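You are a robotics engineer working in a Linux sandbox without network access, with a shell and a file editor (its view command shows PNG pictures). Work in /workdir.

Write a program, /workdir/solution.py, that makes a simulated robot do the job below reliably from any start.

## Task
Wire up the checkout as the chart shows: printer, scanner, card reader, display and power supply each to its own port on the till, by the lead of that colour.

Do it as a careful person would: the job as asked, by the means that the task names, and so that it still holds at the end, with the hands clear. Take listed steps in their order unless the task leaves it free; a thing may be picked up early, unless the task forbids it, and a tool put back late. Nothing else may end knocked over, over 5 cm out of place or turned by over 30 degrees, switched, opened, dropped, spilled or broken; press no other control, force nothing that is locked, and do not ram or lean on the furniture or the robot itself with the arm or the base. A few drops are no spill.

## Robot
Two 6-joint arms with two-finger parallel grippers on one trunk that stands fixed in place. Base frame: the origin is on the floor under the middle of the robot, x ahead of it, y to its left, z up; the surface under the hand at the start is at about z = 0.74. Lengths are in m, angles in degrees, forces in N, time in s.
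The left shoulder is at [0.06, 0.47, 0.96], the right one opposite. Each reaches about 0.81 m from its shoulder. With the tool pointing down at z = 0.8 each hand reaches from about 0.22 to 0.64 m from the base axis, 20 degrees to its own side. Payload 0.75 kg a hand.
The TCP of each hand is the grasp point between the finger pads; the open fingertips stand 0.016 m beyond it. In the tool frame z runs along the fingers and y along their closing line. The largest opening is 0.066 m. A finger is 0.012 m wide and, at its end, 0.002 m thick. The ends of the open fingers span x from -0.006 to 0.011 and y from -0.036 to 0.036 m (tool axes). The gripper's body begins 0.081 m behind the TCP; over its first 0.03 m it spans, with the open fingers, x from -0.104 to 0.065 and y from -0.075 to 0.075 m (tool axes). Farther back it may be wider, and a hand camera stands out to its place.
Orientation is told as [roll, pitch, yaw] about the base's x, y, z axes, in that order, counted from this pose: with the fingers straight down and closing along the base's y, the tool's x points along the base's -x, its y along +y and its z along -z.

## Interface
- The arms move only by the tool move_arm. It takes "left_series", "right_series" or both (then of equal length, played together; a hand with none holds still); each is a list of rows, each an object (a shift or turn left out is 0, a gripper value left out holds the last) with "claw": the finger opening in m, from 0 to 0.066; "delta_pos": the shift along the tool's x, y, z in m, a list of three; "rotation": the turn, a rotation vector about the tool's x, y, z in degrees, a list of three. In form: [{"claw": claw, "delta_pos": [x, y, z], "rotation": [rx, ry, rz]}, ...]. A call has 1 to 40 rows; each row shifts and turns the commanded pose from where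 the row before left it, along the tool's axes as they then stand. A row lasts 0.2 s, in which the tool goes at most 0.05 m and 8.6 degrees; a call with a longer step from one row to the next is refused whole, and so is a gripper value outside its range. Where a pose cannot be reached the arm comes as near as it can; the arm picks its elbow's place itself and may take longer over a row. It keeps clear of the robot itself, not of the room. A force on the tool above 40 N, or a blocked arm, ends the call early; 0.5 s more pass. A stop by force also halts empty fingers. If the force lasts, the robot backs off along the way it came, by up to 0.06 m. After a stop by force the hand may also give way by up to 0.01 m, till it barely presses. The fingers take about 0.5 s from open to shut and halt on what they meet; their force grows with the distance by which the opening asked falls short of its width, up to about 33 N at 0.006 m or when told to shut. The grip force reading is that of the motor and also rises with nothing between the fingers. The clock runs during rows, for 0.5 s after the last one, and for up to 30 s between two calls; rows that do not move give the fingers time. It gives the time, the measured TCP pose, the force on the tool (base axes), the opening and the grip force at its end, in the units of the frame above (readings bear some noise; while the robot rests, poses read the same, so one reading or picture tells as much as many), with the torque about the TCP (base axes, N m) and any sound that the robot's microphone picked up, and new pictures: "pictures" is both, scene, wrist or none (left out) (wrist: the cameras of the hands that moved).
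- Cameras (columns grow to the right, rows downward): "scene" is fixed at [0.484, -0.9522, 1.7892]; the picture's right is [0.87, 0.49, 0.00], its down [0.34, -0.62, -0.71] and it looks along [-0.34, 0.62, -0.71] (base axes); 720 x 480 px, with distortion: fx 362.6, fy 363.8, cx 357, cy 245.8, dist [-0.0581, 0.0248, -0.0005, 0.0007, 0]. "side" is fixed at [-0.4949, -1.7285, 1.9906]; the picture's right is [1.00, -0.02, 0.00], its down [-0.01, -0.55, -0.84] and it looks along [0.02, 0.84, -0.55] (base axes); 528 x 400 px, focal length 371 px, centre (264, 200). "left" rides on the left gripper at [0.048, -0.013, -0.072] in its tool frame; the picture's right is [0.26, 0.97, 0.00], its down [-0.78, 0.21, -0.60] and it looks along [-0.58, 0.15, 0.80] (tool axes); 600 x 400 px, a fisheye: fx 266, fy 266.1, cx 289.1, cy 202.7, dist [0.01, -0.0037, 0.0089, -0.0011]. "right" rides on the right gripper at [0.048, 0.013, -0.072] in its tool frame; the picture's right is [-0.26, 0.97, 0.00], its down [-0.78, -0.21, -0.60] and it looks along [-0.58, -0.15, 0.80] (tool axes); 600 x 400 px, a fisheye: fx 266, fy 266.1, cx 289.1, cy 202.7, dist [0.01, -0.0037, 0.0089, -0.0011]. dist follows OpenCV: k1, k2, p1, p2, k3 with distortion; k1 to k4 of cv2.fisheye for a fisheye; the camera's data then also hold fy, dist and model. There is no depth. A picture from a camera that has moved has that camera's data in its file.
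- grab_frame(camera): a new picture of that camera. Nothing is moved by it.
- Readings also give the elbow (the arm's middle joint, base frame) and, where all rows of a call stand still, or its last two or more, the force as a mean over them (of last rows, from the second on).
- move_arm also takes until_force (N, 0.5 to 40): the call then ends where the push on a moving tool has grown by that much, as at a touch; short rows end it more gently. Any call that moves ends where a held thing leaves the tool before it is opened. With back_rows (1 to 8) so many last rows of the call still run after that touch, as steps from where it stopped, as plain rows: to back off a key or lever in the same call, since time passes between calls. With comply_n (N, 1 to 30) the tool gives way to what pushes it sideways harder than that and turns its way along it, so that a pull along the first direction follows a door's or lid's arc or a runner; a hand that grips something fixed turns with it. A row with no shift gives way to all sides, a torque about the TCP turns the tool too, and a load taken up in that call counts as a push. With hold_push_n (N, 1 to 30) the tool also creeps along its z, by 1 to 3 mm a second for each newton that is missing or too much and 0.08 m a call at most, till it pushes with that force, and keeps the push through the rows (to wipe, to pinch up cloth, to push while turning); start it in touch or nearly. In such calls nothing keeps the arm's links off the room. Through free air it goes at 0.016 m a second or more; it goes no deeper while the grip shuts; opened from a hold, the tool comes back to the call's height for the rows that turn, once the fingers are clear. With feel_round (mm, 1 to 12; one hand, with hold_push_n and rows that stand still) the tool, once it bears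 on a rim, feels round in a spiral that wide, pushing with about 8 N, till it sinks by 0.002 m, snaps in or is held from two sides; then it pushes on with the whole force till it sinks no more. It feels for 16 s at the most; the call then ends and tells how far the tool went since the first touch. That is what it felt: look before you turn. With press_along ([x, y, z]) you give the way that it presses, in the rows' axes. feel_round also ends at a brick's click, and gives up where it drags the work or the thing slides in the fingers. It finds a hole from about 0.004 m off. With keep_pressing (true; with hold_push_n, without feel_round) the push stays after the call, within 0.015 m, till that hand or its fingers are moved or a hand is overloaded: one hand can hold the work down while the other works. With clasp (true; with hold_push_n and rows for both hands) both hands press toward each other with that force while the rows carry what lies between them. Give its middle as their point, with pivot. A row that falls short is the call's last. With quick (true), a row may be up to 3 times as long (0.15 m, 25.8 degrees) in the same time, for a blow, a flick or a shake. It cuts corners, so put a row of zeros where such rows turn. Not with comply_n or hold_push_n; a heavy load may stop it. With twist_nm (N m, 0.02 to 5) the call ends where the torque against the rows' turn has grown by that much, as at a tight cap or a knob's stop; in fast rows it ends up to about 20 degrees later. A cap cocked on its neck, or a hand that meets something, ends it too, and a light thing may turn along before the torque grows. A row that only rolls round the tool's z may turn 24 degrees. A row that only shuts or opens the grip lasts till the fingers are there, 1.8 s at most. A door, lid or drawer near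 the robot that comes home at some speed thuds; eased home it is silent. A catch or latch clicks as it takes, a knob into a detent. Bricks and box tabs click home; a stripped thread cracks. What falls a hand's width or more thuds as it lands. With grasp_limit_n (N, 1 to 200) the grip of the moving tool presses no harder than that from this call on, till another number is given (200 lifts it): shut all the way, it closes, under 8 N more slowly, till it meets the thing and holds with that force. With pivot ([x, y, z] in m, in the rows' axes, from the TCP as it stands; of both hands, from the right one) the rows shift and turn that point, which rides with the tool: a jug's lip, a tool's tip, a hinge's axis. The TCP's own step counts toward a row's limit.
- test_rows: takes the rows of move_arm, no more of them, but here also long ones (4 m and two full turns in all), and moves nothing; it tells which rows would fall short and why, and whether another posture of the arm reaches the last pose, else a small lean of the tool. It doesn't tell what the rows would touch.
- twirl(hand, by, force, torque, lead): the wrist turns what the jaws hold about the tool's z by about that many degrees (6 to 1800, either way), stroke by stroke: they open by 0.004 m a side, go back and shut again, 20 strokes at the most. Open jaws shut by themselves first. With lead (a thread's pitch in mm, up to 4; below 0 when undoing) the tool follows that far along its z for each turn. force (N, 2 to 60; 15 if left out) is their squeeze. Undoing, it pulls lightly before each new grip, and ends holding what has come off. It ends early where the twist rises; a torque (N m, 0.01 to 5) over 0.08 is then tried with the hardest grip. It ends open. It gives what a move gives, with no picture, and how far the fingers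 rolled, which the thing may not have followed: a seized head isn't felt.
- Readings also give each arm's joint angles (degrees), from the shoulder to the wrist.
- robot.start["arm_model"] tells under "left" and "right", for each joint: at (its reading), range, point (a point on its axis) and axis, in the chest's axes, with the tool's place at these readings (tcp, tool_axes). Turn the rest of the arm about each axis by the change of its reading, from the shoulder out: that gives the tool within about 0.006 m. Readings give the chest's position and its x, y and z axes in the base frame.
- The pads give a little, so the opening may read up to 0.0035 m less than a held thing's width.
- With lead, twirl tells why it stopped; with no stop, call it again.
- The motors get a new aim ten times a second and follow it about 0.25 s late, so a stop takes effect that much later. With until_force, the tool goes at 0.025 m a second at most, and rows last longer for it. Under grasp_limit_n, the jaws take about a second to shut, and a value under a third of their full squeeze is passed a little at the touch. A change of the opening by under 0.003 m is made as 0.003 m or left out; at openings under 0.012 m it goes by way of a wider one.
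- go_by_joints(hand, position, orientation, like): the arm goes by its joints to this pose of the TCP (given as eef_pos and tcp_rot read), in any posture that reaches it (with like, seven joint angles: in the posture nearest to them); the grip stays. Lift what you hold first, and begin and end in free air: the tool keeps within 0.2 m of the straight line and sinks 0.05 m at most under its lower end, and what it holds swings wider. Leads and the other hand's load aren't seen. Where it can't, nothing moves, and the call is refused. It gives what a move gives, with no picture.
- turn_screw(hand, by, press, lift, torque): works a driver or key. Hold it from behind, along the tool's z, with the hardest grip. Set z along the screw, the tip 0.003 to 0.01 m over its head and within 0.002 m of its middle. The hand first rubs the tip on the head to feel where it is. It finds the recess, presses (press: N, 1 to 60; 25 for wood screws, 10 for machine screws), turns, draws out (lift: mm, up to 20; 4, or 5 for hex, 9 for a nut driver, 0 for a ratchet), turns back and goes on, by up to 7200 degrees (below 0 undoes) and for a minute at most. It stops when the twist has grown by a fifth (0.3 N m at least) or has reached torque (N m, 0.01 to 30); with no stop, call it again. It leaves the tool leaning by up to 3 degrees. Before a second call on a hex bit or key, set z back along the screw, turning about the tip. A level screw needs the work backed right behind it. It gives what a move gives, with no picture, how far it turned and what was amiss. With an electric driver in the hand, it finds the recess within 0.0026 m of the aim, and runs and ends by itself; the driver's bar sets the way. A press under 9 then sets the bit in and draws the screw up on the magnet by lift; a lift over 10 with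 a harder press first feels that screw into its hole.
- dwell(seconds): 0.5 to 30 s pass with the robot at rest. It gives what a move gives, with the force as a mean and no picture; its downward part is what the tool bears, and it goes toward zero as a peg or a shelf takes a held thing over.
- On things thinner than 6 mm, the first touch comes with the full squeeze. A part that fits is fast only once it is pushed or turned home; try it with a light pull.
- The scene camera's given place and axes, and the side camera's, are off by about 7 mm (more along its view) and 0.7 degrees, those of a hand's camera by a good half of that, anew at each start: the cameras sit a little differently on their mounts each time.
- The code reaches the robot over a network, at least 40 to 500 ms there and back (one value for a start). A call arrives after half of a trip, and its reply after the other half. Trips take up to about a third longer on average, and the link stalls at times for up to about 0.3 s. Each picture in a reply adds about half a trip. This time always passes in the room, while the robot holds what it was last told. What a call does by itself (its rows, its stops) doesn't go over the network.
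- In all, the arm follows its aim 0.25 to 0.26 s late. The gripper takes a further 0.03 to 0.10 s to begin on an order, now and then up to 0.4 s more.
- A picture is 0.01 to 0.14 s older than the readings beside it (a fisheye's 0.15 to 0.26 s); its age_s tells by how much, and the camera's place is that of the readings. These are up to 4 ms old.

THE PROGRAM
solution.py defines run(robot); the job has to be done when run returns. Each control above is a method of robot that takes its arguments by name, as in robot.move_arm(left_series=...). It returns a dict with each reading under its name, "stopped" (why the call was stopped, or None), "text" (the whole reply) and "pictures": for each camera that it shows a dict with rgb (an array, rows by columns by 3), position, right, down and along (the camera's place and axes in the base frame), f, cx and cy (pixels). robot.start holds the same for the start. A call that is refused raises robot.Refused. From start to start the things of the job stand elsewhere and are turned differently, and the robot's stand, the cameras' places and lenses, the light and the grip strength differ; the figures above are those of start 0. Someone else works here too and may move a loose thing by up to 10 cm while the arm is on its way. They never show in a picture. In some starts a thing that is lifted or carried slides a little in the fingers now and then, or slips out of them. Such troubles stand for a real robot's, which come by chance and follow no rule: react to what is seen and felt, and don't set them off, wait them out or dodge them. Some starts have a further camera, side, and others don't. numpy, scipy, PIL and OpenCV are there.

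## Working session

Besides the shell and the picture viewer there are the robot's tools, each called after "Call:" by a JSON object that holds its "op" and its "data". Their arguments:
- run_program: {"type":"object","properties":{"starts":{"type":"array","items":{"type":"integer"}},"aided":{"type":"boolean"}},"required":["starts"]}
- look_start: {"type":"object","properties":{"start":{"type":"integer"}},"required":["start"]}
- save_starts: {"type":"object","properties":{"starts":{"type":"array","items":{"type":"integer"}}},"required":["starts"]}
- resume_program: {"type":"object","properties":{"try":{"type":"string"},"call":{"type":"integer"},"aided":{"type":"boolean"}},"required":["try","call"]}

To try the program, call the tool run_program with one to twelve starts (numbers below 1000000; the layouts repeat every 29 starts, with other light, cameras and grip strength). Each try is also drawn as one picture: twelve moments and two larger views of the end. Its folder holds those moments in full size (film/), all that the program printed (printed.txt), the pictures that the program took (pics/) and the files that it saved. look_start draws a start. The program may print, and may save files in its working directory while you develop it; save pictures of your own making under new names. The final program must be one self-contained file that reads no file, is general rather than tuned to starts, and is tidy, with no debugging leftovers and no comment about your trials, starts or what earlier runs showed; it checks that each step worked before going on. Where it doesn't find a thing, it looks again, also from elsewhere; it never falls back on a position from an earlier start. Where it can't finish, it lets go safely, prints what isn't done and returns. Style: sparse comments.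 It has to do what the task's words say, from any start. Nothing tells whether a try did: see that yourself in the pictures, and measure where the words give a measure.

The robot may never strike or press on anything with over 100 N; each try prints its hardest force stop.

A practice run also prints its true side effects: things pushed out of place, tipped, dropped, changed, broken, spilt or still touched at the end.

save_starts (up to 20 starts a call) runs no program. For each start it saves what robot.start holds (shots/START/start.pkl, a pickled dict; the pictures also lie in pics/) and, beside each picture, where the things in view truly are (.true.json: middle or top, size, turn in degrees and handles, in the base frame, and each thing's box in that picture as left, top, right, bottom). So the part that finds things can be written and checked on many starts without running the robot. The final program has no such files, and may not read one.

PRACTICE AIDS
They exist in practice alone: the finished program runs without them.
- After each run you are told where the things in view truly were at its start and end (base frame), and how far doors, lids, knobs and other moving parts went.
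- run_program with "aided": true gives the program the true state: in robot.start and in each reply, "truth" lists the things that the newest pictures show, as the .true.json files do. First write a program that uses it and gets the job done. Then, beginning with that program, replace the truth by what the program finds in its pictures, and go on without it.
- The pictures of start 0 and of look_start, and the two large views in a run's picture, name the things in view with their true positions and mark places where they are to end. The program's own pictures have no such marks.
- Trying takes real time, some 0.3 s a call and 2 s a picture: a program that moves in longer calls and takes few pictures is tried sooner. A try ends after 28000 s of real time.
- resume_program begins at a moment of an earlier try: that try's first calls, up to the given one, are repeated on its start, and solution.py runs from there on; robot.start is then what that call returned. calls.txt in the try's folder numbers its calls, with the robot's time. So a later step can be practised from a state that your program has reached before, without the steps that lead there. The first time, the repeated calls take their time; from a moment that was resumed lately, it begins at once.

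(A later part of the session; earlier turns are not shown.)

```bash
cd /workdir && cat src/e_plan.py src/d_arm.py
```

```text
# ---- Plans ----

FINGERTIP, TIP_HALF_WIDTH = np.array([4.2, 0, 15.3]) * MM, 4.8 * MM
CABLE = Shape('cable', (0, 2.2, 2.2, 2.2, 0, 0, 0, 0, 0, 0))
FREE_END, LEG, DANGLE = 0.09, 0.24, 0.36
# A hold: the hand's pitch against the plug, its lean about it, its turn (0 or 180) and its place along it.
Hold = namedtuple('Hold', 'arm pitch lean turn along', defaults=(0, 0, 0))
# A plan without a route ends in the socket. A route is the hand's way to where it lays the thing down.
Plan = namedtuple('Plan', 'merit shape pose hold route')
NO_PLAN = Plan(-np.inf, None, None, None, None)


def best(plans):
    return max(plans, key=lambda plan: plan.merit, default=NO_PLAN)


def seat(socket):
    """A seated plug's pose. The last one is round, and is rolled to keep the hand away from the display."""
    return frame(rot_x(8 * DEG * (socket == 9)), (0, SOCKET_Y[socket], SOCKET_Z))


def skew(shape, pose, hold):
    return roll_of(shape, pose) - hold.lean


def breadth(shape, degrees):
    """How wide a thing is between the pads when it is skewed by this much."""
    return 2 * shape.half[1:] @ np.abs([np.cos(degrees * DEG), np.sin(degrees * DEG)]) if shape.length else 2 * shape.radius


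def squared(pose, hold):
    """The thing's pose once the pads have turned it square to them."""
    return unrolled(pose) @ frame(rot_x(hold.lean * DEG))


def grasp_pose(shape, pose, hold, height=0):
    """The hand's pose with its fingertips beside a lying thing, as deep as the table lets them; or that much above it."""
    square = squared(pose, hold)
    hand = square @ hand_pose((hold.along - shape.length / 2, 0, 0), hold.pitch, hold.turn) @ shift(*-FINGERTIP)
    wide = breadth(shape, skew(shape, pose, hold)) / 2 + 5 * MM
    corners = apply(hand, FINGERTIP + lattice([-TIP_HALF_WIDTH, TIP_HALF_WIDTH], [-wide, wide], [0]))
    floor = max(1.5 - abs(hold.lean) / 30, 0.5) * MM if shape.length else -1 * MM
    deepest = TIP_HALF_WIDTH * abs(np.sin(hold.pitch * DEG)) - shape.half_height + floor
    return shift(*square[:3, 2] * (max((floor - corners[:, 2].min()) / square[2, 2], deepest) + height)) @ hand


def held_pose(shape, pose, hold):
    return inv(grasp_pose(shape, pose, hold)) @ squared(pose, hold)


def ease_of_grasp(shape, pose, hold):
    grasp = grasp_pose(shape, pose, hold)
    poses = grasp, shift(*0.06 * squared(pose, hold)[:3, 2]) @ grasp
    ease, opening = hold.arm.ease(*poses), breadth(shape, skew(shape, pose, hold)) + 12 * MM
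    return min(ease, *(hold.arm.clearance(at, opening) / (8 * MM) for at in poses)) if ease > 0 else ease


def ease_of_insertion(arm, held, socket):
    home = seat(socket) @ inv(held)
    ease = arm.ease(home, shift(-0.04) @ home)
    return min(ease, arm.clearance(home, 0.02) / (6 * MM)) if ease > 0 else ease


def merit(shape, pose, hold, ease):
    if ease <= 0:
        return -np.inf
    awry = min(abs(skew(shape, pose, hold)), 20) / 40 + abs(hold.lean) / 150
    slant = abs(hold.pitch) / 120 if shape is CABLE else abs(hold.pitch + 25) / 80
    return np.sqrt(ease) - awry - slant - hold.turn / 900 - 25 * abs(hold.along)


def bearing(vector):
    return np.arctan2(vector[1], vector[0]) / DEG


class Planner:
    """Finds ways to bring a plug to one socket, given where the lead's other end is. Boldness gives chance a say."""

    def __init__(self, arms, table, socket, other_end, random, boldness):
        self.arms, self.table, self.other_end, self.random, self.boldness = arms, table, other_end, random, boldness
        self.shape = shape = PLUGS[SOCKET_LEAD[socket]]
        self.taken, self.foreign = table.taken(), table.taken(shape.colour)
        holds = [Hold(arm, pitch, along=along * MM) for arm in arms for pitch in range(-40, -9, 5) for along in (0, -5, 5)]
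        eases = [ease_of_insertion(hold.arm, held_pose(shape, lying(shape, 0, 0, 0), hold), socket) for hold in holds]
        self.takers = [(hold, ease) for hold, ease in zip(holds, eases) if ease > 0]

    def best_taker(self):
        flat = lying(self.shape, 0, 0, 0)
        return best(Plan(merit(self.shape, flat, hold, ease), self.shape, flat, hold, None) for hold, ease in self.takers).hold

    def chance(self):
        return self.random.random() * self.boldness

    def crowding(self, shape, pose, along):
        """How much of the fingers' room to the left and right of a thing is taken by cables and plugs."""
        level = frame(rot_z(heading(pose) * DEG), middle_of(shape, pose))
        wide = breadth(shape, roll_of(shape, pose)) / 2

        def zone(*gaps):
            aside = wide + np.array(gaps) * MM
            return apply(level, [lattice(along + np.arange(-6, 7, 1.5) * MM, side * aside, [0]) for side in (1, -1)])

        plugs = [(np.abs(apply(inv(other), zone(2, 5)) - body.centre)[..., :2] < body.half[:2]).all(2).any(1)
                 for colour, body in PLUGS.items() for quality, other in self.table.plugs[colour]
                 if quality > CLEAR and not (body is shape and same_plug(shape, pose, other))]
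        return (read_map(self.foreign, zone(1, 2.5, 4, 5.5, 7)).mean(1) + read_map(self.taken, zone(5, 7)).mean(1) / 3
                + np.any(plugs, 0))

    def covered(self, plug):
        """Whether another lead runs across the front of a plug."""
        front = apply(unrolled(plug), [lattice([x], np.arange(-4, 5, 2), [0]) * MM for x in range(-10, 16, 2)])
        return read_map(self.foreign, front).mean(1).max() > 0.6

    def holds(self, shape, pose, pairs):
        """Plans to take a thing in each of these holds, which come with a bound on their ease; the best come first."""
        crowds = {along: self.crowding(shape, pose, along).mean() for along in {hold.along for hold, _ in pairs}}
        plans = [Plan(merit(shape, pose, hold, min(ease, ease_of_grasp(shape, pose, hold))) - 3 * crowds[hold.along]
                      + self.chance() / 2, shape, pose, hold, None) for hold, ease in pairs]
        return sorted((plan for plan in plans if plan.merit > -np.inf), key=lambda plan: -plan.merit)

    def direct(self, plug):
        """A hold in which the plug can go straight into the socket."""
        rolled = roll_of(self.shape, plug)
        give = 18 if self.shape.half_width < 1.3 * self.shape.half_height else 11
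        leans = {np.clip(rolled * (abs(rolled) > 5), -38, 38) + step for step in (0, -give / 2, give / 2, 1 - give, give - 1)}
        return best(self.holds(self.shape, plug, [(hold._replace(lean=lean), ease) for hold, ease in self.takers for lean in leans
                                                  if abs(lean) <= 38 and abs(lean - rolled) <= give + 2]))

    def handiness(self, plug):
        """How well a plug at this spot could be taken to the socket, even if it springs round a little."""
        turns = [plug @ frame(rot_z(degrees * DEG)) for degrees in (0, -25, 25)]
        eases = [max([min(ease, ease_of_grasp(self.shape, pose, hold)) for hold, ease in self.takers
                      if not hold.along and hold.pitch % 10], default=0) for pose in turns]
        return np.sqrt(np.clip(eases, 0, 1)).mean() if eases[0] > 0 else -np.inf

    def spots(self, shape, pose):
        """Places to lay a thing on, each with its cost and the pose that the plug will have; the cheapest come first.

        A plug that its lead has rolled over goes to the far side of the other end, where the lead lies slack.
        """
        ahead, here = FREE_END * (shape is CABLE), middle_of(shape, pose)[:2]
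        footprint = lattice(np.arange(-30, 28, 3), np.arange(-18, 19, 3)) * MM
        twisted = abs(roll_of(shape, pose)) > 30 and not shape.round
        spots = []
        for *place, degrees in lattice(np.arange(-0.2, -0.05, 0.02), np.arange(-0.45, 0.49, 0.03), np.arange(-90, 91, 30)):
            plug = lying(self.shape, *(place + turned(np.array([ahead, 0]), degrees)[0]), degrees)
            way = np.linalg.norm(place - here)
            cost = 4 * abs(plug[0, 3] + 0.11) + abs(wrap(degrees - heading(pose))) / 600 + way + self.chance()
            if self.other_end is not None:
                chord = place - self.other_end
                span = np.linalg.norm(chord)
                if span > min(max(np.linalg.norm(here - self.other_end), 0.15) if ahead else 1, 0.38):
                    continue
                if twisted:
                    same_side = chord[1] * (here - self.other_end)[1] > 0
                    cost += 5 * abs(span - 0.15) + abs(degrees - np.sign(chord[1]) * 20) / 90 + 0.5 * same_side - way
            if ahead or twisted:
                cost += 8 * max(FREE_END - way, 0)
            cost += 4 * read_map(self.taken, middle_of(self.shape, plug)[:2] + turned(footprint, degrees)).mean()
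            spots.append((cost, (*place, degrees), plug))
        return sorted(spots, key=lambda entry: entry[0])

    def cable_holds(self, pose, pitches=(0, -12, 12)):
        return self.holds(CABLE, pose, [(Hold(*choice), 1) for choice in product(self.arms, pitches, (0, -10, 10), (0, 180))])

    def relay(self, shape, pose):
        """A hold, and a bare spot to lay the thing on from which the plug can be taken to the socket."""
        rolled, plan = roll_of(shape, pose) * (shape is not CABLE), NO_PLAN
        edgewise = round(rolled / 90)
        leans = np.clip(rolled - 90 * edgewise, -20, 20) + np.array([0, -7, 7, -14, 14])
        givers = self.cable_holds(pose)[:16] if shape is CABLE else self.holds(shape, pose, [
            (Hold(*choice), 1) for choice in product(self.arms, (-25, -35, -12, 0, 12), leans, (0, 180), (0, -8 * MM, 8 * MM))])[:16]
        for cost, spot, plug in self.spots(shape, pose) if givers else ():
            if givers[0].merit + 1 - cost < plan.merit:
                break
            taking = self.handiness(plug) - cost
            for giver in givers:
                if taking + giver.merit > plan.merit:
                    hold = giver.hold._replace(lean=-30 * edgewise)
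                    laid = lying(shape, *spot, 60 * edgewise)
                    ease = ease_of_grasp(shape, laid, hold)
                    if ease > 0:
                        drop = shift(z=2 * MM) @ squared(laid, hold) @ inv(held_pose(shape, pose, giver.hold))
                        route = [shift(z=0.06) @ drop, drop] if shape is not CABLE else [
                            shift(z=0.12) @ grasp_pose(shape, pose, giver.hold), shift(*0.06 * laid[:2, 0], 0.12) @ drop, drop]
                        if hold.arm.ease(*route[-2:]) > 0:
                            plan = best([plan, giver._replace(merit=taking + giver.merit + np.sqrt(ease) - 1, route=route)])
        return plan

    def for_plug(self, plug):
        plan = self.direct(plug)
        if plan.merit < 0:
            relay = self.relay(self.shape, plug)
            plan = best([plan, relay._replace(merit=relay.merit / 3 - 0.6)])
        return plan

    def grips(self, end, cost_of):
        """Places to take the cable at, headed toward this end, with their costs; the cheapest come first."""
        grips = []
        for place, degrees in zip(*(part[::3] for part in self.table.strands(self.shape.colour))):
            ahead, aside = np.abs(along := turned(end - place, -degrees)[0])
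            pose = lying(CABLE, *place, degrees + 180 * (along[0] < 0))
            if place[0] > TABLE_EDGE + 0.008:
                grips.append((cost_of(ahead, aside) + 4 * self.crowding(CABLE, pose, 0).mean() + self.chance(), pose))
        return sorted(grips, key=lambda grip: grip[0])

    def tug(self, plug):
        """A way to move a plug by its cable. Without a plug in sight, the cable is taken where it gets out of sight."""
        places = self.table.strands(self.shape.colour)[0]
        if len(places) < 10:
            return NO_PLAN
        if plug is not None:
            end = apply(plug, (-0.04, 0, 0))[:2]
        else:
            ends = places[places[:, 0] < TABLE_EDGE + 0.012]
            ends = ends if len(ends) and self.chance() < 0.3 else places
            away = np.linalg.norm(ends - (places.mean(0) if self.other_end is None else self.other_end), axis=1)
            end = ends[np.argmax(away * [1 + self.chance() for _ in away])]
        for _, pose in self.grips(end, lambda ahead, aside: 15 * abs(ahead - 0.035) + 25 * aside)[:60:4]:
            plan = self.relay(CABLE, pose)
            if plan.hold:
                return plan
        return NO_PLAN

    def beds(self, wanted_y):
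        """Where the whole lead could lie: the cost, the place of its bend and its plugs' heading; the cheapest come first."""
        places, headings = lattice(np.arange(-0.235, -0.05, 0.02), np.arange(-0.5, 0.56, 0.02)), np.arange(-135, 136, 15)
        footprint = lattice(np.arange(0, 0.3, 0.01), np.arange(-0.03, 0.031, 0.005))
        points = places[:, None, None] + turned(footprint, headings)
        x, y = np.moveaxis(points, -1, 0)
        fits = ((x > TABLE_EDGE + 0.005) & (x < 0.045) & ((x < -0.02) | (y > 0.43)) & (np.abs(y) < 0.57 - 0.05 * (y < 0))).all(2)
        others = np.zeros_like(self.foreign)
        for colour, shape in PLUGS.items():
            for quality, plug in self.table.plugs[colour] * (shape is not self.shape):
                others[np.linalg.norm(PLACES - middle_of(shape, plug)[:2], axis=-1) < 0.03] = quality > CLEAR
        points = points[fits]
        costs = (read_map(self.foreign, points) * (3 + 20 * footprint[:, 0]) + 10 * read_map(others, points)).mean(1)
        costs += 8 * np.maximum(-0.17 - points[:, -1, 0], 0) + 3 * np.abs(points[..., 1] - wanted_y).mean(1)
        costs += self.boldness * self.random.random(len(costs))
        i, j = np.nonzero(fits)
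        return [(costs[k], places[i[k]], headings[j[k]]) for k in np.argsort(costs)]

    def haul(self, end, wanted_y):
        """A way to lift the whole lead by its bend and lay it out in handy reach, given where its plugs are.

        If the arm that gets there cannot reach the bend, the other one draws the bend toward it.
        """
        grips = self.grips(end, lambda ahead, aside: 12 * abs(np.hypot(ahead, aside) - LEG))[:24:2]
        givers = [giver._replace(merit=giver.merit - cost + grips[0][0])
                  for cost, pose in grips for giver in self.cable_holds(pose, (0, -12, 12, -24, -35))]
        givers.sort(key=lambda giver: -giver.merit)
        takers = [giver for giver in givers if any(giver.hold.arm is hold.arm for hold, _ in self.takers) and giver.merit > -0.6][:30]
        plan = NO_PLAN
        for cost, place, degrees in self.beds(wanted_y) if takers else ():
            if takers[0].merit + 1 - cost < plan.merit:
                break
            plugs = [lying(self.shape, *(place + turned(np.array([LEG, side]), degrees)[0]), degrees) for side in (-0.02, 0.02)]
            taking = min(map(self.handiness, plugs)) - cost
            for giver in takers:
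                if taking + giver.merit > plan.merit:
                    route = self.sweep(giver, place, degrees, degrees - bearing(end - giver.pose[:2, 3]))
                    plan = giver._replace(merit=taking + giver.merit, route=route) if route else plan
        return plan if plan.hold else self.draw(givers, end)

    def sweep(self, giver, place, degrees, turn):
        """The route on which a lead dangles, and is then laid down plugs first."""
        arm, grasp = giver.hold.arm, grasp_pose(CABLE, giver.pose, giver.hold)
        pitch, yaw, _ = hand_angles(grasp)
        for slant in (pitch / 2, 0, pitch):
            drop = hand_pose((*place, 0.03), slant, yaw + turn)
            start = shift(*turned(np.array([LEG + 0.02, 0]), degrees)[0], DANGLE - 0.06) @ drop
            if arm.ease(drop, start) > 0 and min(arm.clearance(pose, 0.015) for pose in (drop, start)) > 0:
                ways = [np.r_[-0.13, pose[1, 3], DANGLE, arm.spelled(pose)[3:]] for pose in (grasp, start)]
                return [*map(arm.eased, ways), start, drop]

    def draw(self, givers, end):
        """A way to draw a lead's bend to a bare place between the arms."""
        places = apply(inv(self.arms[0].row), lattice(np.arange(0.3, 0.42, 0.01), np.arange(-0.06, 0.04, 0.01), [0]))
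        patch = lattice(np.arange(-0.05, 0.016, 0.004), np.arange(-0.03, 0.031, 0.004))
        plans = []
        for giver in givers[:8]:
            arm, grasp = giver.hold.arm, grasp_pose(CABLE, giver.pose, giver.hold)
            costs = [5 * read_map(self.foreign, place + turned(patch, bearing(place - end))).mean()
                     + np.linalg.norm(place - grasp[:2, 3]) + self.chance() for place in places[:, :2]]
            for k in np.argsort(costs):
                drop = shift(*places[k, :2] - giver.pose[:2, 3], 0.005) @ grasp
                route = [shift(z=0.07) @ grasp, shift(z=0.06) @ drop, drop]
                if arm.ease(*route) > 0.1 and arm.clearance(drop, 0.015) > 0:
                    plans.append(giver._replace(merit=giver.merit - costs[k], route=route))
                    break
        return best(plans)


# ---- The arms ----

COMPLIANCE = np.array([0.8, 0.17, 0.24, 0.7, 0.36, 4]) * DEG
LONGEST_LAG = 0.067

# The devices as boxes: front x, middle y, half width, height.
DEVICES = np.array([(0, 345, 57, 100), (20, 345, 50, 140), (0, 195, 34, 67), (8, 195, 35, 140), (0, 0, 119, 67),
                    (0, -185, 36, 80), (30, -185, 36, 125), (0, -290, 37, 67), (48, -290, 71, 210),
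                    (0, -385, 29, 67)]) * MM
# The robot itself, in the base frame: the front and top of its mounting plate, the radius and top of an arm's foot.
PLATE, FOOT = (0.181, 0.83), (0.11, 0.93)


def skin(*lines):
    """Points along these lines (mm) on one half of the hand."""
    return np.vstack([np.linspace(a, b, 6) for line in lines for a, b in zip(line, line[1:])]) * MM


FINGER_SKIN = skin([(-1, 2, 15), (-24, 27, -54), (-24, 42, -81)], [(9, 2, 16), (18, 22, -30), (27, 29, -45), (19, 42, -81)])
HAND_SKIN = skin([(-104, 0, -81), (-104, 23, -81), (-30, 23, -81)], [(30, 30, -81), (65, 30, -65), (65, 0, -65)],
                 [(-9, 30, -62), (-9, 76, -62), (16, 76, -62), (16, 76, -92), (-9, 76, -92)], [(-35, 25, -200), (35, 25, -200)])


def margins(joints):
    """The room that is left to the stretched arm, the straight wrist and the roll's stop; 1 is plenty."""
    q = joints / DEG
    return min((q[2] - 26) / 25, (67 - q[1]) / 8), min((q[4] - 12) / 15, (115 - abs(q[3])) / 20), (168 - abs(q[5])) / 15


class Trouble(Exception):
    """A step did not work."""


class Arm:
    """One arm. The motors' readings are corrected by what its camera has measured."""

    def __init__(self, robot, name, side, sounds):
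        self.robot, self.name, self.side, self.sounds = robot, name, side, sounds
        self.shoulder, self.obstacles, self.wary = SHOULDER * [1, side, 1], DEVICES, False
        self.mount = frame(orthonormal([[0.2567 * side, 0.9665, 0], [-0.776, 0.2062 * side, -0.596],
                                        [-0.5761, 0.1529 * side, 0.803]]), [0.0482, -0.0129 * side, -0.0728])
        self.row = shift(0.495, 0.035, 0.74)
        self.zeros, self.flange, self.trim = np.zeros(6), np.eye(4), np.eye(4)
        self.take(robot.start)
        self.command, self.lead, self.astray = self.reading, np.zeros(6), True
        self.shape = self.held = None

    def take(self, reply):
        turn = Rotation.from_euler('xyz', reply[self.name + '_tcp_rot'], degrees=True).as_matrix()
        self.reading = frame(turn @ DOWN, reply[self.name + '_eef_pos'])
        self.q = np.delete(reply[self.name + '_joint angles'], 2) * DEG
        self.opening = reply[self.name + '_opening']
        self.force = np.array(reply[self.name + '_wrist_force'])
        self.sounds += [sound for sound in ('snap', 'pop') if sound in str(reply.get('heard'))]

    def corrected(self, q, reading, zeros):
        return forward(self.side, q + zeros) @ inv(forward(self.side, q)) @ reading

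    def pose(self):
        return inv(self.row) @ self.corrected(self.q, self.reading, self.zeros) @ self.flange @ self.trim

    def joints_for(self, pose):
        return inverse(self.side, self.row @ pose @ inv(self.flange @ self.trim)) - self.zeros

    def ease(self, *poses):
        """The least margin of these poses; none if the roll joint would have to go round between them."""
        joints = np.array([self.joints_for(pose) for pose in poses])
        return min(1, np.min([margins(q) for q in joints]), np.pi - np.ptp(joints[:, 5]))

    def gaps(self, pose, opening):
        """How far the hand stays from the obstacles, the robot and the wall, and its body from the table."""
        half = np.vstack([FINGER_SKIN + [0, opening / 2, 0], HAND_SKIN])
        points, slim = apply(pose, np.vstack([half, half * [1, -1, 1]])), np.tile(half[:, 2] > -0.05, 2)
        (x, y, z), (front, middle, half_width, top) = points.T[:, :, None], self.obstacles.T
        apart = np.maximum(np.maximum(front - x, z - top), np.abs(y - middle) - half_width).min(1) + 3 * MM * slim
        in_base = apply(self.row, points)
        about_foot = np.c_[np.linalg.norm((in_base - self.shoulder)[:, :2], axis=1), in_base[:, 2]]
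        behind = min((in_base[:, ::2] - PLATE).max(1).min(), (about_foot - FOOT).max(1).min())
        return apart.min(), behind, WALL - 0.015 - y.max(), z[np.tile(half[:, 2] < -0.025, 2)].min() - 0.008

    def clearance(self, pose, opening):
        return min(self.gaps(pose, opening))

    def sag(self, q):
        """How far each joint hangs off its aim, and the half width of its friction's dead band."""
        load = weight_torques(self.side, q)
        hang = load * [0, 0.165, 0.12, 0.6, 0.6, 0]
        band = np.abs(load) * [0, 0.135, 0.17, 0, 0, 0] + [0.12, 0, 0, 0.2, 0.2, 0.1]
        return hang * DEG, band * DEG

    def call(self, control, **arguments):
        try:
            reply = control(**arguments)
        except self.robot.Refused as refusal:
            raise Trouble(str(refusal))
        self.take(reply)
        if reply['stopped'] or 'out of reach' in reply['text']:
            self.command, self.astray = forward(self.side, self.q - self.sag(self.q)[0]), True
            raise Trouble(reply['stopped'] or f'a place is out of the {self.name} hand\'s reach')
        return reply

    def play(self, rows, **options):
        return self.call(self.robot.move_arm, **{self.name + '_series': rows}, **options)

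    def send(self, aims, claw=None):
        """Plays joint aims as rows; long steps are split."""
        rows = []
        for q in aims:
            target = forward(self.side, q)
            step = untwist(inv(self.command) @ target)
            parts = int(max(np.linalg.norm(step[:3]) / 0.048, np.linalg.norm(step[3:]) / (8.3 * DEG))) + 1
            for pose in [between(self.command, target, (i + 1) / parts) for i in range(parts)]:
                step, self.command = untwist(inv(self.command) @ pose), pose
                rows.append({'delta_pos': step[:3].tolist(), 'rotation': (step[3:] / DEG).tolist()})
        if claw is not None:
            rows[0]['claw'] = float(claw)
        for first in range(0, len(rows), 40):
            self.play(rows[first:first + 40])

    def jump(self, pose):
        """Goes by the joints, through free air; this also fixes the commanded pose."""
        q = self.joints_for(pose)
        target = forward(self.side, q - self.sag(q)[0])
        angles = Rotation.from_matrix(target[:3, :3] @ DOWN).as_euler('xyz', degrees=True)
        self.call(self.robot.go_by_joints, hand=self.name, position=target[:3, 3].tolist(), orientation=angles.tolist(),
                  like=np.insert(q / DEG, 2, 0).tolist())
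        self.command, self.astray = target, False

    def follow(self, poses, claw=None):
        """One row to each pose, leading every joint by its friction, and then letting it rest.

        Once a lead can catch on a seated one, it is carried in short stages and taken back if the hand stays behind.
        """
        aims, way, before, sent = [], np.zeros(6), self.q, 0
        start = checked = self.pose()
        for pose in poses:
            q = self.joints_for(pose)
            hang, band = self.sag(q)
            way = np.clip(way + (q - before) / (0.15 * DEG), -1, 1)
            aims.append(q - hang + way * band)
            before, last = q, len(aims) == len(poses)
            if last or self.wary and self.shape and distance(checked, pose) > 0.035:
                self.send(aims[sent:] + [aims[-1], q - hang] * last, None if sent else claw)
                sent, checked = len(aims), pose
                if self.wary and self.shape and distance(self.pose(), pose) > 0.025 and self.ease(pose) > 0:
                    self.send([*aims[::-1], self.joints_for(start)])
                    self.astray = True
                    raise Trouble('the lead is caught')
        self.astray |= distance(self.pose(), poses[-1]) > 6 * MM

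    def line(self, start, goal, step):
        gap = untwist(inv(start) @ goal)
        count = int(max(np.linalg.norm(gap[:3]) / step, np.linalg.norm(gap[3:]) / (7.5 * DEG))) + 1
        return [between(start, goal, (i + 1) / count) for i in range(count)]

    def move(self, goal, step=0.04, claw=None):
        self.follow(self.line(self.pose(), goal, step), claw)

    def spelled(self, pose):
        """Position and angles of a pose, with the yaw counted the way round that the roll joint takes."""
        q, (pitch, yaw, lean) = self.joints_for(pose), hand_angles(pose)
        rolled = self.side * (q[5] + q[3] * np.cos(q[4]) - q[0]) / DEG
        return np.r_[pose[:3, 3], pitch, rolled + wrap(yaw - rolled), lean]

    def eased(self, way, opening=0.02):
        """The pose for this position and these angles, moved into easy reach and clear of the obstacles."""
        shoulder, way = apply(inv(self.row), self.shoulder), np.array(way)
        for _ in range(60):
            pose = hand_pose(way[:3], *way[3:])
            (elbow, wrist, _), (ahead, behind, aside, _) = margins(self.joints_for(pose)), self.gaps(pose, opening)
            if elbow < -0.1:
                way[:2] += 3 * MM * unit(shoulder[:2] - way[:2])
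            elif wrist < 0.1 and way[3] < 15:
                way[3] += 1
            elif ahead < (0.035 if self.shape else 0.012):
                way[0] -= 3 * MM
            elif behind < 0.012:
                way[2] += 3 * MM
            elif aside < 0:
                way[1] -= 3 * MM
            else:
                break
        return pose

    def travel(self, goal, step=0.04, claw=None):
        first, last = self.spelled(self.pose()), self.spelled(goal)
        count = int(max(np.linalg.norm((last - first)[:3]) / step, np.linalg.norm((last - first)[3:]) / 7)) + 1
        ways = np.linspace(first, last, count + 1)[1:-1]
        self.follow([self.eased(way, max(self.opening, claw or 0)) for way in ways] + [goal], claw)
        if self.astray and self.ease(goal) > 0:
            self.jump(goal)

    def pressing_aim(self, pose, point, force):
        q = self.joints_for(pose)
        torques = jacobian(self.side, q, (self.row @ pose @ point)[:3, 3])[:3].T @ self.row[:3, :3] @ force
        return q - self.sag(q)[0] + self.lead + COMPLIANCE * torques

    def advance(self, pose, point, force=(0, 0, 0)):
        """One step to pose, pressing with a point of the hand. The joints keep the lead that they have needed.

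        A command far ahead of the hand counts as a blocked arm, so a hard push leans toward the arm's stiff direction.
        """
        force = np.array(force, float)
        for _ in range(60):
            aim = self.pressing_aim(pose, point, force)
            if np.linalg.norm((forward(self.side, aim) - self.reading)[:3, 3]) < LONGEST_LAG:
                break
            force -= np.sign(force[0]) * np.array([0.1, 0.3 * self.side, 0])
        self.send([aim, aim])
        return force

    def relax(self):
        self.lead = np.zeros(6)
        self.advance(self.pose(), np.eye(4))

    def learn(self, pose, gain):
        self.lead += gain * (self.joints_for(pose) - self.joints_for(self.pose()))

    def grip(self, claw):
        self.play([{'claw': float(claw)}])

    def look(self):
        return View(self.play([{}], pictures='wrist')['pictures'][self.name], self)


def calibrate(arms, sightings):
    """Fits the row's place and each arm's true joint zeros to the camera poses that the row has shown."""
    spread = np.r_[50, 100, 2, 3, np.tile([1.2, 0.5, 0.5, 3, 2, 2.5, 0.7, 0.7, 0.8, 0.2, 0.2, 0.1], len(arms))]

    def unpack(x):
        row = frame(rot_z(x[3] * DEG), x[:3] * MM + [0.495, 0.035, 0.74])
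        return row, {arm: (part[:6] * DEG, twist(part[6:] * UNIT)) for arm, part in zip(arms, x[4:].reshape(-1, 12))}

    def residuals(x):
        row, parts = unpack(x)
        out = [x / spread]
        for view, weight in sightings:
            zeros, flange = parts[view.arm]
            camera = view.arm.corrected(view.q, view.reading, zeros) @ flange @ view.arm.mount
            out.append(weight @ (untwist(inv(row @ view.camera) @ camera) / UNIT))
        return np.concatenate(out)

    x = np.zeros(len(spread))
    for step in range(5):
        r, jac = linearise(lambda d: residuals(x + d), len(x))
        misfit = np.sum(r[len(x):].reshape(-1, 6) ** 2, 1)
        weight = np.r_[np.ones(len(x)), np.repeat(1 / (1 + misfit / 20 * (step > 1)), 6)]
        x -= np.linalg.solve(jac.T * weight @ jac, jac.T * weight @ r)
    row, parts = unpack(x)
    for arm in arms:
        arm.row, (arm.zeros, arm.flange), arm.trim = row, parts[arm], np.eye(4)
    return misfit
```

```bash
cd /workdir && cat src/c_zplug.py src/d_find.py
```

```text
# ---- Plugs ----

# In mm: the body's length, half width, half height and corner radius; the nose's length, half width and
# half height; the strain relief's length and end radii. A plug's frame sits at the foot of its nose, x forward.
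SHAPES = {'grey': (30.3, 8.55, 5.05, 2.9, 8.8, 6.15, 1.1, 10, 4.2, 2.8),
          'red': (30.3, 8.58, 5.05, 2.9, 8.8, 6.15, 1.1, 10, 4.2, 2.8),
          'blue': (29.9, 7.5, 6.45, 2.5, 12.1, 5.95, 3.95, 10, 4.2, 2.8),
          'yellow': (30, 10.7, 5.55, 2.45, 8.6, 7.15, 1.5, 10, 4.2, 2.8),
          'black': (29.7, 5.8, 6, 2.3, 9.7, 2.6, 2.6, 10, 4.2, 2.8)}


def box_planes(centre, half):
    return np.c_[np.vstack([np.eye(3), -np.eye(3)]), np.r_[-np.add(centre, half), np.subtract(centre, half)]]


def box_outline(centre, half, radius, eye, counts):
    """Rows of (point, direction, normal) on the outline of a rounded box as seen from eye."""
    inner, rows = np.subtract(half, radius), []
    for axis, along in enumerate(np.eye(3)):
        others = [k for k in range(3) if k != axis]
        for signs in ((1, 1), (1, -1), (-1, 1), (-1, -1)):
            middle = np.array(centre, float)
            middle[others] += inner[others] * signs
            out = unit(np.cross(along, middle - eye))
            out *= np.sign(out[others] @ signs)
            if (out[others] * signs >= 0).all():
                rows += [(middle + radius * out + along * inner[axis] * ((2 * k + 1) / counts[axis] - 1) * 0.95, along, out)
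                         for k in range(counts[axis])]
    return rows


def corner_outline(centre, half, radius, eye):
    """The same for its corners."""
    rows = []
    for signs in lattice(*[(1, -1)] * 3):
        middle = centre + (half - radius) * signs
        ray = unit(middle - eye)
        outs = Rotation.from_rotvec(np.arange(5, 360, 20)[:, None] * DEG * ray).apply(unit(np.cross(ray, [1, 0, 0])))
        rows += [(middle + radius * out, np.cross(ray, out), out) for out in outs[(outs * signs >= 0).all(1)]]
    return rows


class Shape:
    def __init__(self, colour, sizes):
        self.colour = colour
        self.length, self.half_width, self.half_height, self.radius, self.nose, *rest = np.array(sizes) * MM
        self.nose_half, self.relief, self.relief_radii = rest[:2], rest[2], rest[3:]
        self.round = self.nose_half[0] == self.nose_half[1]
        self.centre, self.half = (-self.length / 2, 0, 0), np.array([self.length / 2, self.half_width, self.half_height])
        self.body = box_planes(self.centre, self.half)
        self.whole = box_planes((-0.018, 0, 0), self.half + [0.014, 0.002, 0.002])

    def outline(self, eye, corners=False):
        """The plug's outline as seen from eye; the sign is -1 on the plastic and 0 on the metal."""
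        body = box_outline(self.centre, self.half, self.radius, eye, (12, 6, 3) if corners else (12, 8, 3))
        if corners:
            body += corner_outline(self.centre, self.half, self.radius, eye)
        nose = box_outline((self.nose / 2, 0, 0), (self.nose / 2, *self.nose_half), 0.999 * self.nose_half[0] * self.round,
                           eye, (3, 1, 0) if self.round else (4, 6, 1))
        relief = []
        for u in np.linspace(0.15, 0.85, 5):
            middle = np.array([-self.length - u * self.relief, 0, 0])
            out = unit(np.cross([1, 0, 0], middle - eye))
            relief += [(middle + s * out * np.interp(u, (0, 1), self.relief_radii), (1, 0, 0), s * out) for s in (1, -1)]
        edges = Edges([(*row, -1) for row in body + relief] + [(*row, 0) for row in nose])
        part = np.repeat([0, 1, 2], [len(body), len(relief), len(nose)])
        rays = edges.at - eye
        cone = box_planes((-self.length - self.relief, 0, 0), (self.relief, 3.6 * MM, 3 * MM))
        edges.clear = ~np.choose(part, [blocked(cone, eye, 2 * rays), blocked(self.body, eye, 2 * rays, (-0.8 if corners else 0.3) * MM),
                                        blocked(self.body, eye, 2 * rays, (-0.6 if corners else 0.1) * MM)])
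        return edges


PLUGS = {colour: Shape(colour, sizes) for colour, sizes in SHAPES.items()}
TABLE_EDGE, BRINK, WALL = -0.265, -0.205, 0.637
TABLE = lattice(np.arange(TABLE_EDGE + 0.01, -0.015, 0.006), np.arange(-0.55, 0.6, 0.006), [0])


def table_colour(view):
    """The bare table's colour at each pixel, as a smooth field that is fitted where the table shows."""
    points = apply(inv(view.camera), TABLE)
    points = points[view.sees(points, 3 * MM) & (np.linalg.norm(points, axis=1) < 0.12 + 1.2 * view.camera[2, 3])]
    if len(points) < 20:
        return np.full(3, view.grey.mean(), np.float32)

    def terms(uv):
        u, v = np.moveaxis(uv - middle, -1, 0) / 200
        return np.stack([1 + 0 * u, u, v, u * u, u * v, v * v], -1)

    uv = view.pixels(points)
    middle, logs = uv.mean(0), np.log(sample(view.rgb, uv[:, None])[:, 0] + 1)
    fit = np.vstack([np.median(logs, 0), np.zeros((5, 3))])
    for bright, tinted in ((0.2, 0.04), (0.1, 0.02), (0.07, 0.015), (0.07, 0.015)):
        off = logs - terms(uv) @ fit
        weight = 1 / (1 + (off.mean(1) / bright) ** 2 + (off.std(1) / tinted) ** 2) ** 2
        weighted = terms(uv).T * weight
        fit = np.linalg.solve(weighted @ terms(uv) + np.diag([0, 1, 1, 2, 2, 2]), weighted @ logs)
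    height, width = view.grey.shape
    grid = lattice(np.linspace(10, width - 10, 30), np.linspace(10, height - 10, 20)).clip(uv.min(0), uv.max(0))
    return cv2.resize(np.exp(terms(grid) @ fit).reshape(20, 30, 3).astype(np.float32), (width, height))


def likeness(view, colour):
    """How much each pixel looks like a lead of this colour: about 0 for the bare table, 1 for the lead."""
    if view.relative is None:
        view.relative = view.rgb / table_colour(view)
    red, green, blue = np.moveaxis(view.relative, -1, 0)
    value = view.relative.max(-1) + 0.03
    if colour == 'grey':
        tint = cv2.GaussianBlur((blue - (red + green) / 2) / value / 0.055, (0, 0), 0.7)
        plain = np.clip((value - 0.22) / 0.12, 0, 1) * np.clip(3 - np.abs(red - green) / value / 0.03, 0, 1)
        return np.clip(np.minimum(tint, 4.5 - tint), -0.3, 1.2) * plain
    if colour == 'black':
        return np.clip((0.7 - value) / 0.25, 0, 1) * np.clip(2 - np.ptp(view.relative, axis=-1) / 0.08, 0, 1)
    lead = {'red': red - 1.6 * green, 'yellow': np.minimum(0.8 * red, green) - blue, 'blue': blue - green}[colour]
    return np.clip(lead / value / 0.3, 0, 1)


def plug_edges(view, like, edges, pose, reach, faint):
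    """Like View.find_edges, for colour edges at which the likeness falls off outward."""
    uv, normal, grid, steps, _ = view.across(edges, pose, reach + 2)
    colours, alike = sample(view.rgb, grid).mean(2), sample(like, grid).mean(2)
    rise = np.linalg.norm(colours[:, 2:] - colours[:, :-2], axis=-1)
    plastic = edges.sign[:, None] < 0
    if faint:
        rise = np.where(plastic, 0.4 * rise + 60 * (alike[:, :-2] - alike[:, 2:]), rise)
    fall = np.where(plastic, np.clip(2 * (alike[:, :-8] - alike[:, 8:]), 0, 1), 1)
    offset, strength = best_peak(rise[:, 2:-2], steps[4:-4], reach, fall)
    return uv + offset[:, None] * normal, normal, strength


def track_plug(view, like, shape, pose, spread, reaches=(5, 3, 2)):
    """Refines a plug's pose (camera frame) on its outline. Gives it, and the edges met and looked for."""
    x, middle = np.zeros(6), shift(-shape.length / 2)
    before, after = pose @ middle, inv(middle)
    for reach in reaches:
        pose = before @ twist(x * UNIT) @ after
        edges = shape.outline(inv(pose)[:3, 3])
        uv, normal, strength = plug_edges(view, like, edges, pose, reach, shape.colour == 'grey')
        visible = edges.clear & view.sees(apply(pose, edges.at), 0.2 * MM)
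        use = visible & (strength > 4)
        if use.sum() < 12:
            return pose, 0, max(visible.sum(), 1)
        x, r, _ = robust_fit(
            lambda x: view.misfit(apply(before @ twist(x * UNIT) @ after, edges.at[use]), uv[use], normal[use]),
            x, spread, max(reach / 6, 0.4))
    return before @ twist(x * UNIT) @ after, np.sum(np.abs(r) < 0.9), visible.sum()


def search_plug(view, like, shape, pose, shifts, turns):
    """Among turns (twists about its middle) and shifts of a pose (camera frame), where a plug shows best."""
    middle, best = shift(-shape.length / 2), (-np.inf, pose)
    gap = 2 * np.linalg.norm(pose[:3, 3]) / view.focal[0]
    for turn in turns:
        turned = pose @ middle @ twist(turn) @ inv(middle)
        edges = shape.outline(inv(turned)[:3, 3])
        use = edges.clear & (edges.sign < 0)
        inner, outer = (sample(like, view.pixels(apply(turned, edges.at[use] + s * edges.out[use] + shifts[:, None])))
                        for s in (-gap, gap))
        score = (inner - outer).mean(1)
        if score.max() > best[0]:
            best = score.max(), turned @ shift(*shifts[score.argmax()])
    return best


def crests(view):
    """The picture's gradient tensor, scaled to about 1 along the crest of any edge, faint or strong."""
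    dx, dy = (cv2.Sobel(view.rgb, -1, *order) / 8 for order in ((1, 0), (0, 1)))
    tensor = np.stack([dx * dx, dx * dy, dy * dy], -1).mean(2)
    steepest = cv2.dilate(np.sqrt(tensor[..., 0] + tensor[..., 2]), cv2.getStructuringElement(cv2.MORPH_ELLIPSE, (5, 5)))
    return tensor / (steepest[..., None] + 2) ** 2


def on_edges(view, crest, shape, pose, shifts, nose=True):
    """How well each point of a plug's outline (columns) lies on an edge, for each shift of this pose (camera frame)."""
    edges = shape.outline(inv(pose)[:3, 3], True)
    use = edges.clear & view.sees(apply(pose, edges.at), 0) & (nose | (edges.sign < 0))
    u, v = view.across(edges, pose, 1)[1].T
    tensor = sample(crest, view.pixels(apply(pose, edges.at) + shifts[:, None]))
    return np.sqrt(np.sum(tensor * np.c_[u * u, 2 * u * v, v * v], -1).clip(0, 1))[:, use]


def fit_held(view, shape, held):
    """Where a plug sits between the pads (tool frame), given where it was; and how well its outline shows there."""
    mount, crest = view.arm.mount, crests(view)
    middle, pitch = apply(held, shape.centre) * [1, 0, 1], np.arctan2(-held[2, 0], -held[0, 0])
    ray = unit((middle - mount[:3, 3]) * [1, 0, 1])

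    def placed(move, tilt):
        return frame(DOWN @ rot_y(tilt * DEG - pitch), middle + move) @ shift(shape.length / 2)

    moves, tilts = lattice(np.arange(-7, 7.1, 1 / 3), np.arange(-8, 8.1)) @ [ray[::-1] * [1, 0, -1], ray] * MM, np.arange(-20, 21, 2)
    scores = np.array([np.sum(on_edges(view, crest, shape, inv(mount) @ placed(0, tilt), moves @ mount[:3, :3]) - 0.3, 1)
                       for tilt in tilts])
    along, _, up = (moves @ held[:3, :3]).T / MM
    odds = scores - 1.5 * np.log(1 + (along / 2) ** 2 + up ** 2 + (tilts[:, None] / 3) ** 2)
    weights = np.exp((odds - odds.max()) / 0.3)
    weights /= weights.sum()
    return placed(weights.sum(0) @ moves, weights.sum(1) @ tilts), np.sum(weights * scores)


def fit_in_socket(view, socket):
    """How far (mm) a plug in this socket stands out from where it is home, and how well its outline shows."""
    shape, crest, best = PLUGS[SOCKET_LEAD[socket]], crests(view), (0, 0)
    moves = lattice(np.arange(-9, 1.1, 0.5), (-0.5, 0, 0.5), [0]) * MM
    for angles in lattice((0, -2, 2, -5, 5, -9, 9), (0, -3, -7, -12), range(-30, 60, 15) if shape.round else [0]):
        pose = frame(Rotation.from_euler('ZYX', angles, degrees=True).as_matrix(), (0, SOCKET_Y[socket], SOCKET_Z))
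        points = on_edges(view, crest, shape, inv(view.camera) @ pose, moves @ view.camera[:3, :3], False)
        scores = points.sum(1) / max(points.shape[1], 40)
        best = max(best, (scores.max(), -moves[scores.argmax(), 0] / MM))
    return best[::-1]


def hole_contrast(view, socket):
    """How much darker a socket's middle is than the plate below it; a plug hides both."""
    hole, plate = (sample(view.grey, view.pixels(apply(inv(view.camera), [lattice([0], SOCKET_Y[socket] + np.array(
        [-1, 0, 1]) * MM, [SOCKET_Z + z * MM])]))).mean() for z in (0, -7))
    return (plate - hole) / (plate + hole)


# ---- Loose plugs and cables ----

CELL = 1.5 * MM
PLACES = np.stack(np.meshgrid(np.arange(TABLE_EDGE, 0.05, CELL), np.arange(-0.555, WALL - 0.01, CELL)), -1)
BRIGHT = ('red', 'blue', 'yellow')
FAINTNESS = {'grey': 0.55}
CLEAR, DOUBTFUL = 2.2, 1.7
Found = namedtuple('Found', 'quality pose')


def lying(shape, x, y, degrees, rolled=0, dip=0):
    """A plug that rests on the table with its middle above x, y."""
    turn = rot_z(degrees * DEG) @ rot_y(dip * DEG) @ rot_x(rolled * DEG)
    return frame(turn, (x, y, np.abs(turn[2]) @ shape.half)) @ shift(shape.length / 2)


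def middle_of(shape, plug):
    return apply(plug, shape.centre)


def unrolled(plug):
    return plug @ frame(rot_x(-np.arctan2(plug[2, 1], plug[2, 2])))


def roll_of(shape, plug):
    """How far a plug is rolled from lying flat; it fits with either face up, and a round one with any."""
    period = 90 if shape.round else 180
    return (np.arctan2(plug[2, 1], plug[2, 2]) / DEG + period / 2) % period - period / 2


def on_its_side(plug):
    return bool(abs(plug[2, 2]) < 0.7)


def settle(view, like, shape, plug, spread):
    """Fits a lying plug's outline near this pose. Gives the pose, and the edges met and looked for."""
    level, steps = plug[:3, :3].T @ rot_z(heading(plug) * DEG), np.arange(-3, 3.1) * MM
    _, pose = search_plug(view, like, shape, inv(view.camera) @ plug, lattice(steps, steps, [0]) @ level.T,
                          [np.r_[0, 0, 0, level[:, 2] * a * DEG] for a in (-8, -4, 0, 4, 8)])
    pose, met, sought = track_plug(view, like, shape, pose, np.ravel(np.reshape(spread, (2, 3)) @ np.abs(level.T)), (4, 3, 2))
    return view.camera @ pose, met, sought


def examine(view, shape, plug):
    """From a close picture: how a plug lies, also when it is rolled or dips, and how well its outline shows."""
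    like, eye = likeness(view, shape.colour), view.camera[:3, 3]

    def resting(plug, rolled, dip, lift=0):
        ray, height = middle_of(shape, plug) - eye, middle_of(shape, lying(shape, 0, 0, 0, rolled, dip))[2] + lift
        return shift(z=lift) @ lying(shape, *(eye + ray * (height - eye[2]) / ray[2])[:2], heading(plug), rolled, dip)

    def showing(plug):
        pose = inv(view.camera) @ plug
        edges = shape.outline(inv(pose)[:3, 3])
        uv, normal, strength = plug_edges(view, like, edges, pose, 2, shape.colour == 'grey')
        good = strength / (strength + 4) * np.exp(-0.8 * view.misfit(apply(pose, edges.at), uv, normal) ** 2)
        visible = edges.clear & view.sees(apply(pose, edges.at), 0.2 * MM)
        return sum(weight * good[part].sum() / max(part.sum(), least) for weight, least, part in (
            (0.7, 25, visible & (edges.sign < 0)), (0.3, 4, visible & (edges.sign == 0))))

    rolls = (-30, 0, 30) if shape.round else range(-80, 91, 20)
    starts = [resting(plug, rolled, 0) for rolled in rolls] + [resting(plug, 0, 15), resting(plug, 0, -15)]
    starts.append(resting(plug @ frame(rot_z(np.pi), (-shape.length, 0, 0)), 0, 0))
    fits = [settle(view, like, shape, start, (2, 2, 2, 5, 3, 3))[0] for start in starts]
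    plug = max(fits, key=lambda fit: showing(fit) - 0.02 * abs(np.sin(roll_of(shape, fit) * DEG)))
    lift, dip = middle_of(shape, plug)[2] - np.abs(plug[2, :3]) @ shape.half, -np.arcsin(plug[2, 0]) / DEG
    return resting(plug, roll_of(shape, plug), dip - np.clip(dip / 2, -6, 6), max(lift - 5 * MM, 0)), showing(plug)


def turned(points, degrees):
    """Level points turned by each of these angles."""
    return (points @ [1, 1j] * np.exp(1j * DEG * np.asarray(degrees))[..., None])[..., None].view(float)


def read_map(image, places, corner=PLACES[0, 0], outside=0):
    return sample(np.pad(image, 1, constant_values=outside), np.atleast_2d((places[..., :2] - corner) / CELL) + 1)


def in_device(shape, plug):
    x, y, _ = apply(plug, lattice([-shape.length, 0], [-5 * MM, 5 * MM], [0])).T[:, :, None]
    return np.any((x > DEVICES[:, 0] + 2 * MM) & (np.abs(y - DEVICES[:, 1]) < DEVICES[:, 2] - 2 * MM))


def same_plug(shape, a, b):
    along, across, _ = np.abs(apply(inv(frame(rot_z(heading(a) * DEG), middle_of(shape, a))), middle_of(shape, b)))
    return along < 26 * MM and across < shape.half_width + 2 * MM


def distinct(shape, plugs):
    kept = []
    for plug in sorted(plugs, key=lambda plug: -plug.quality):
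        if not any(same_plug(shape, other.pose, plug.pose) for other in kept):
            kept.append(plug)
    return kept


class Ground:
    """A picture laid flat on the table: where it is in sight, and how much each place looks like each lead."""

    def __init__(self, view, solids):
        self.view, eye = view, view.camera[:3, 3]
        self.rows = np.abs(PLACES[:, 0, 1] - eye[1]) < 0.21
        self.places = PLACES[self.rows]
        x, y = np.moveaxis(self.places, -1, 0)
        points = np.stack([x, y, 4 * MM + 0 * x], -1)
        in_camera = apply(inv(view.camera), points)
        seen = view.sees(in_camera[::2, ::2]) & (np.linalg.norm(in_camera[::2, ::2], axis=-1) < 0.03 + 1.4 * eye[2])
        for solid in solids:
            seen &= ~blocked(solid, eye, points[::2, ::2] - eye, 1.5 * MM)
        self.seen = cv2.resize(seen.astype(np.float32), x.shape[::-1], interpolation=cv2.INTER_NEAREST)
        self.alike = {colour: likeness(view, colour) for colour in PLUGS}
        self.leads = {colour: sample(like, view.pixels(in_camera)).clip(0, 1) * self.seen for colour, like in self.alike.items()}
        self.leads['grey'] *= (1 - cv2.dilate(self.leads['blue'], np.ones((3, 3)))) * (1 - self.leads['black'])
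        self.leads['black'][x > -6 * MM] = 0

    def shown(self, colour, places, unseen):
        """How much these places look like the lead; where they are hidden, also by another lead, the value unseen."""
        seen = self.seen * np.min([1 - self.leads[other] for other in BRIGHT if other != colour], 0)
        return read_map(self.leads[colour] * seen + unseen * (1 - seen), places, self.places[0, 0], unseen)

    def shape_score(self, shape, middles, headings, half_width):
        """How much a body with a tail and bare surroundings shows at each middle (rows) and heading (columns)."""
        def mean(xs, ys, unseen):
            zone = turned(lattice(np.multiply(xs, MM), ys), headings)
            return self.shown(shape.colour, middles[:, None, None] + zone, unseen).mean(-1)

        inner, outer = half_width - 2 * MM, half_width + np.array([3, 4.5]) * MM
        body = [mean(np.add(x, (-3, 0, 3)), (-inner, 0, inner), 0.45) for x in (-9, 0, 9)]
        flanks = [mean(np.arange(-12, 13, 4), side * outer, 0.3) for side in (1, -1)]
        front = mean((20, 23, 26), np.array([-4, 0, 4]) * MM, 0.2)
        shoulders = mean((-20, -23, -26), np.array([-6.5, 6.5]) * MM, 0.2)
        tail = mean((-17, -20, -23, -26, -29), [0], 0.6)
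        return (0.5 * (np.min(body, 0) + np.mean(body, 0)) - 0.4 * np.min(flanks, 0) - 0.15 * np.max(flanks, 0)
                - 0.35 * front - 0.2 * shoulders + 0.35 * tail)

    def looks(self, shape, plug):
        """How much the picture shows an even top, a metal nose and a tail of the lead's colour at this pose."""
        view, side, faint = self.view, on_its_side(plug), FAINTNESS.get(shape.colour, 0)
        level = inv(view.camera) @ frame(rot_z(heading(plug) * DEG) @ rot_y(-np.arcsin(plug[2, 0])), plug[:3, 3])
        middle = np.array([-1, 0, 1]) * MM
        top, nose, tail = (view.pixels(apply(level, lattice(np.multiply(xs, MM), ys, [z])))[:, None] for xs, ys, z in (
            (np.arange(-27, -2, 2), np.linspace(-1, 1, 5) * (shape.half[1 + side] - 2.8 * MM), shape.half[2 - side]),
            ((4, 6, 8), middle, shape.nose_half[1 - side]), ((-33, -36, -39), middle, 2.5 * MM)))
        light = np.log(sample(view.relative, top).max(-1) + 0.03)
        glint = np.log(sample(view.relative, nose).max() + 0.03) - light.mean()
        top, nose, tail = (sample(self.alike[shape.colour], uv).clip(0, 1).mean() for uv in (top, nose, tail))
        looks = 0.5 * top + 0.3 * tail - 0.3 * nose - min(light.std(), 0.3) - (0.05 + 0.4 * faint) * side
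        if shape.colour == 'black':
            looks += 0.5 * min(glint - 0.6, 0) + 0.5 * min(light.mean() + 1.15, 0) - light.std()
        return looks + faint

    def plugs(self, shape):
        """The plugs of this colour that lie in the picture; a clear one has a quality of about 2.7."""
        blob = cv2.GaussianBlur(self.leads[shape.colour], (0, 0), 2.2)
        middles = self.places[(blob > 0.42) & (self.places[..., 0] < 0.03)][:3000]
        headings, found, give = np.arange(0, 360, 12), [], 0.15 / self.view.camera[2, 3]
        if not len(middles):
            return found
        scores = np.max([self.shape_score(shape, middles, headings, half) for half in shape.half[1:]], 0)
        for _ in range(8):
            i, j = np.unravel_index(scores.argmax(), scores.shape)
            if scores[i, j] < 0.7 - FAINTNESS.get(shape.colour, 0) / 4:
                break
            for rolled in (0,) if shape.round else (0, 90):
                plug, met, sought = settle(self.view, self.alike[shape.colour], shape,
                                           lying(shape, *middles[i], headings[j], rolled), (3, 3, 0.6 * give, 2 * give, give, 4))
                found.append(Found(met / max(sought, 35) + scores[i, j] + self.looks(shape, plug), plug))
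            along, across = np.abs(turned(middles - middles[i], -headings[j])).T
            scores[np.ix_((along < 10 * MM) & (across < 6 * MM), np.abs(wrap(headings - headings[j])) < 50)] = 0
        return distinct(shape, [plug for plug in found if plug.quality > 1.5 and not in_device(shape, plug.pose)])


class Table:
    """What was last seen on the table: a map of each lead, and its loose plugs."""

    def __init__(self):
        self.leads = {colour: np.zeros(PLACES.shape[:2], np.float32) for colour in PLUGS}
        self.plugs, self.doubts = {colour: [] for colour in PLUGS}, {colour: [] for colour in PLUGS}

    def update(self, ground):
        for colour, shape in PLUGS.items():
            self.leads[colour][ground.rows] += ground.seen * (ground.leads[colour] - self.leads[colour][ground.rows])
            new = [Found(quality - 0.3 * sum(same_plug(shape, pose, other) for other in self.doubts[colour]), pose)
                   for quality, pose in ground.plugs(shape)]
            spine = lattice(np.linspace(-0.04, 0.01, 6), [-0.006, 0.006], [0])
            old = [plug for plug in self.plugs[colour]
                   if read_map(ground.seen, apply(plug.pose, spine), ground.places[0, 0]).min() < 0.5]
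            self.plugs[colour] = distinct(shape, new + old)

    def forget(self, pose):
        for plugs in self.plugs.values():
            plugs[:] = [plug for plug in plugs if np.linalg.norm((plug.pose - pose)[:2, 3]) > 0.01]

    def expect(self, colour, pose):
        self.plugs[colour].insert(0, Found(DOUBTFUL + 0.01, pose))

    def doubt(self, colour, pose):
        """What looks like a plug there counts for less from now on."""
        self.doubts[colour].append(pose)
        self.forget(pose)

    def taken(self, *but):
        """A map of the places on which a lead lies."""
        return np.max([np.clip(2 * lead - 0.5, 0, 1) for colour, lead in self.leads.items() if colour not in but], 0)

    def strands(self, colour):
        """Places on the middle line of a lead's cable, and its headings there."""
        lead = cv2.GaussianBlur(self.leads[colour], (0, 0), 1.5)
        xx, yy, xy = (cv2.GaussianBlur(cv2.Sobel(lead, -1, *order) / 4, (0, 0), 1.5) for order in ((2, 0), (0, 2), (1, 1)))
        ridge = np.hypot(xx - yy, 2 * xy)
        thin = cv2.blur(lead, (11, 11)) < 0.75 * lead
        on = thin & (xx + yy < -0.03) & (ridge > -0.7 * (xx + yy)) & (lead > 0.85 * cv2.dilate(lead, np.ones((3, 3))))
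        on &= PLACES[..., 0] < -0.02
        if colour == 'grey':
            on &= cv2.dilate(self.leads['blue'], np.ones((9, 9))) < 0.5
        return PLACES[on], 0.5 * np.arctan2(2 * xy, xx - yy)[on] / DEG
```

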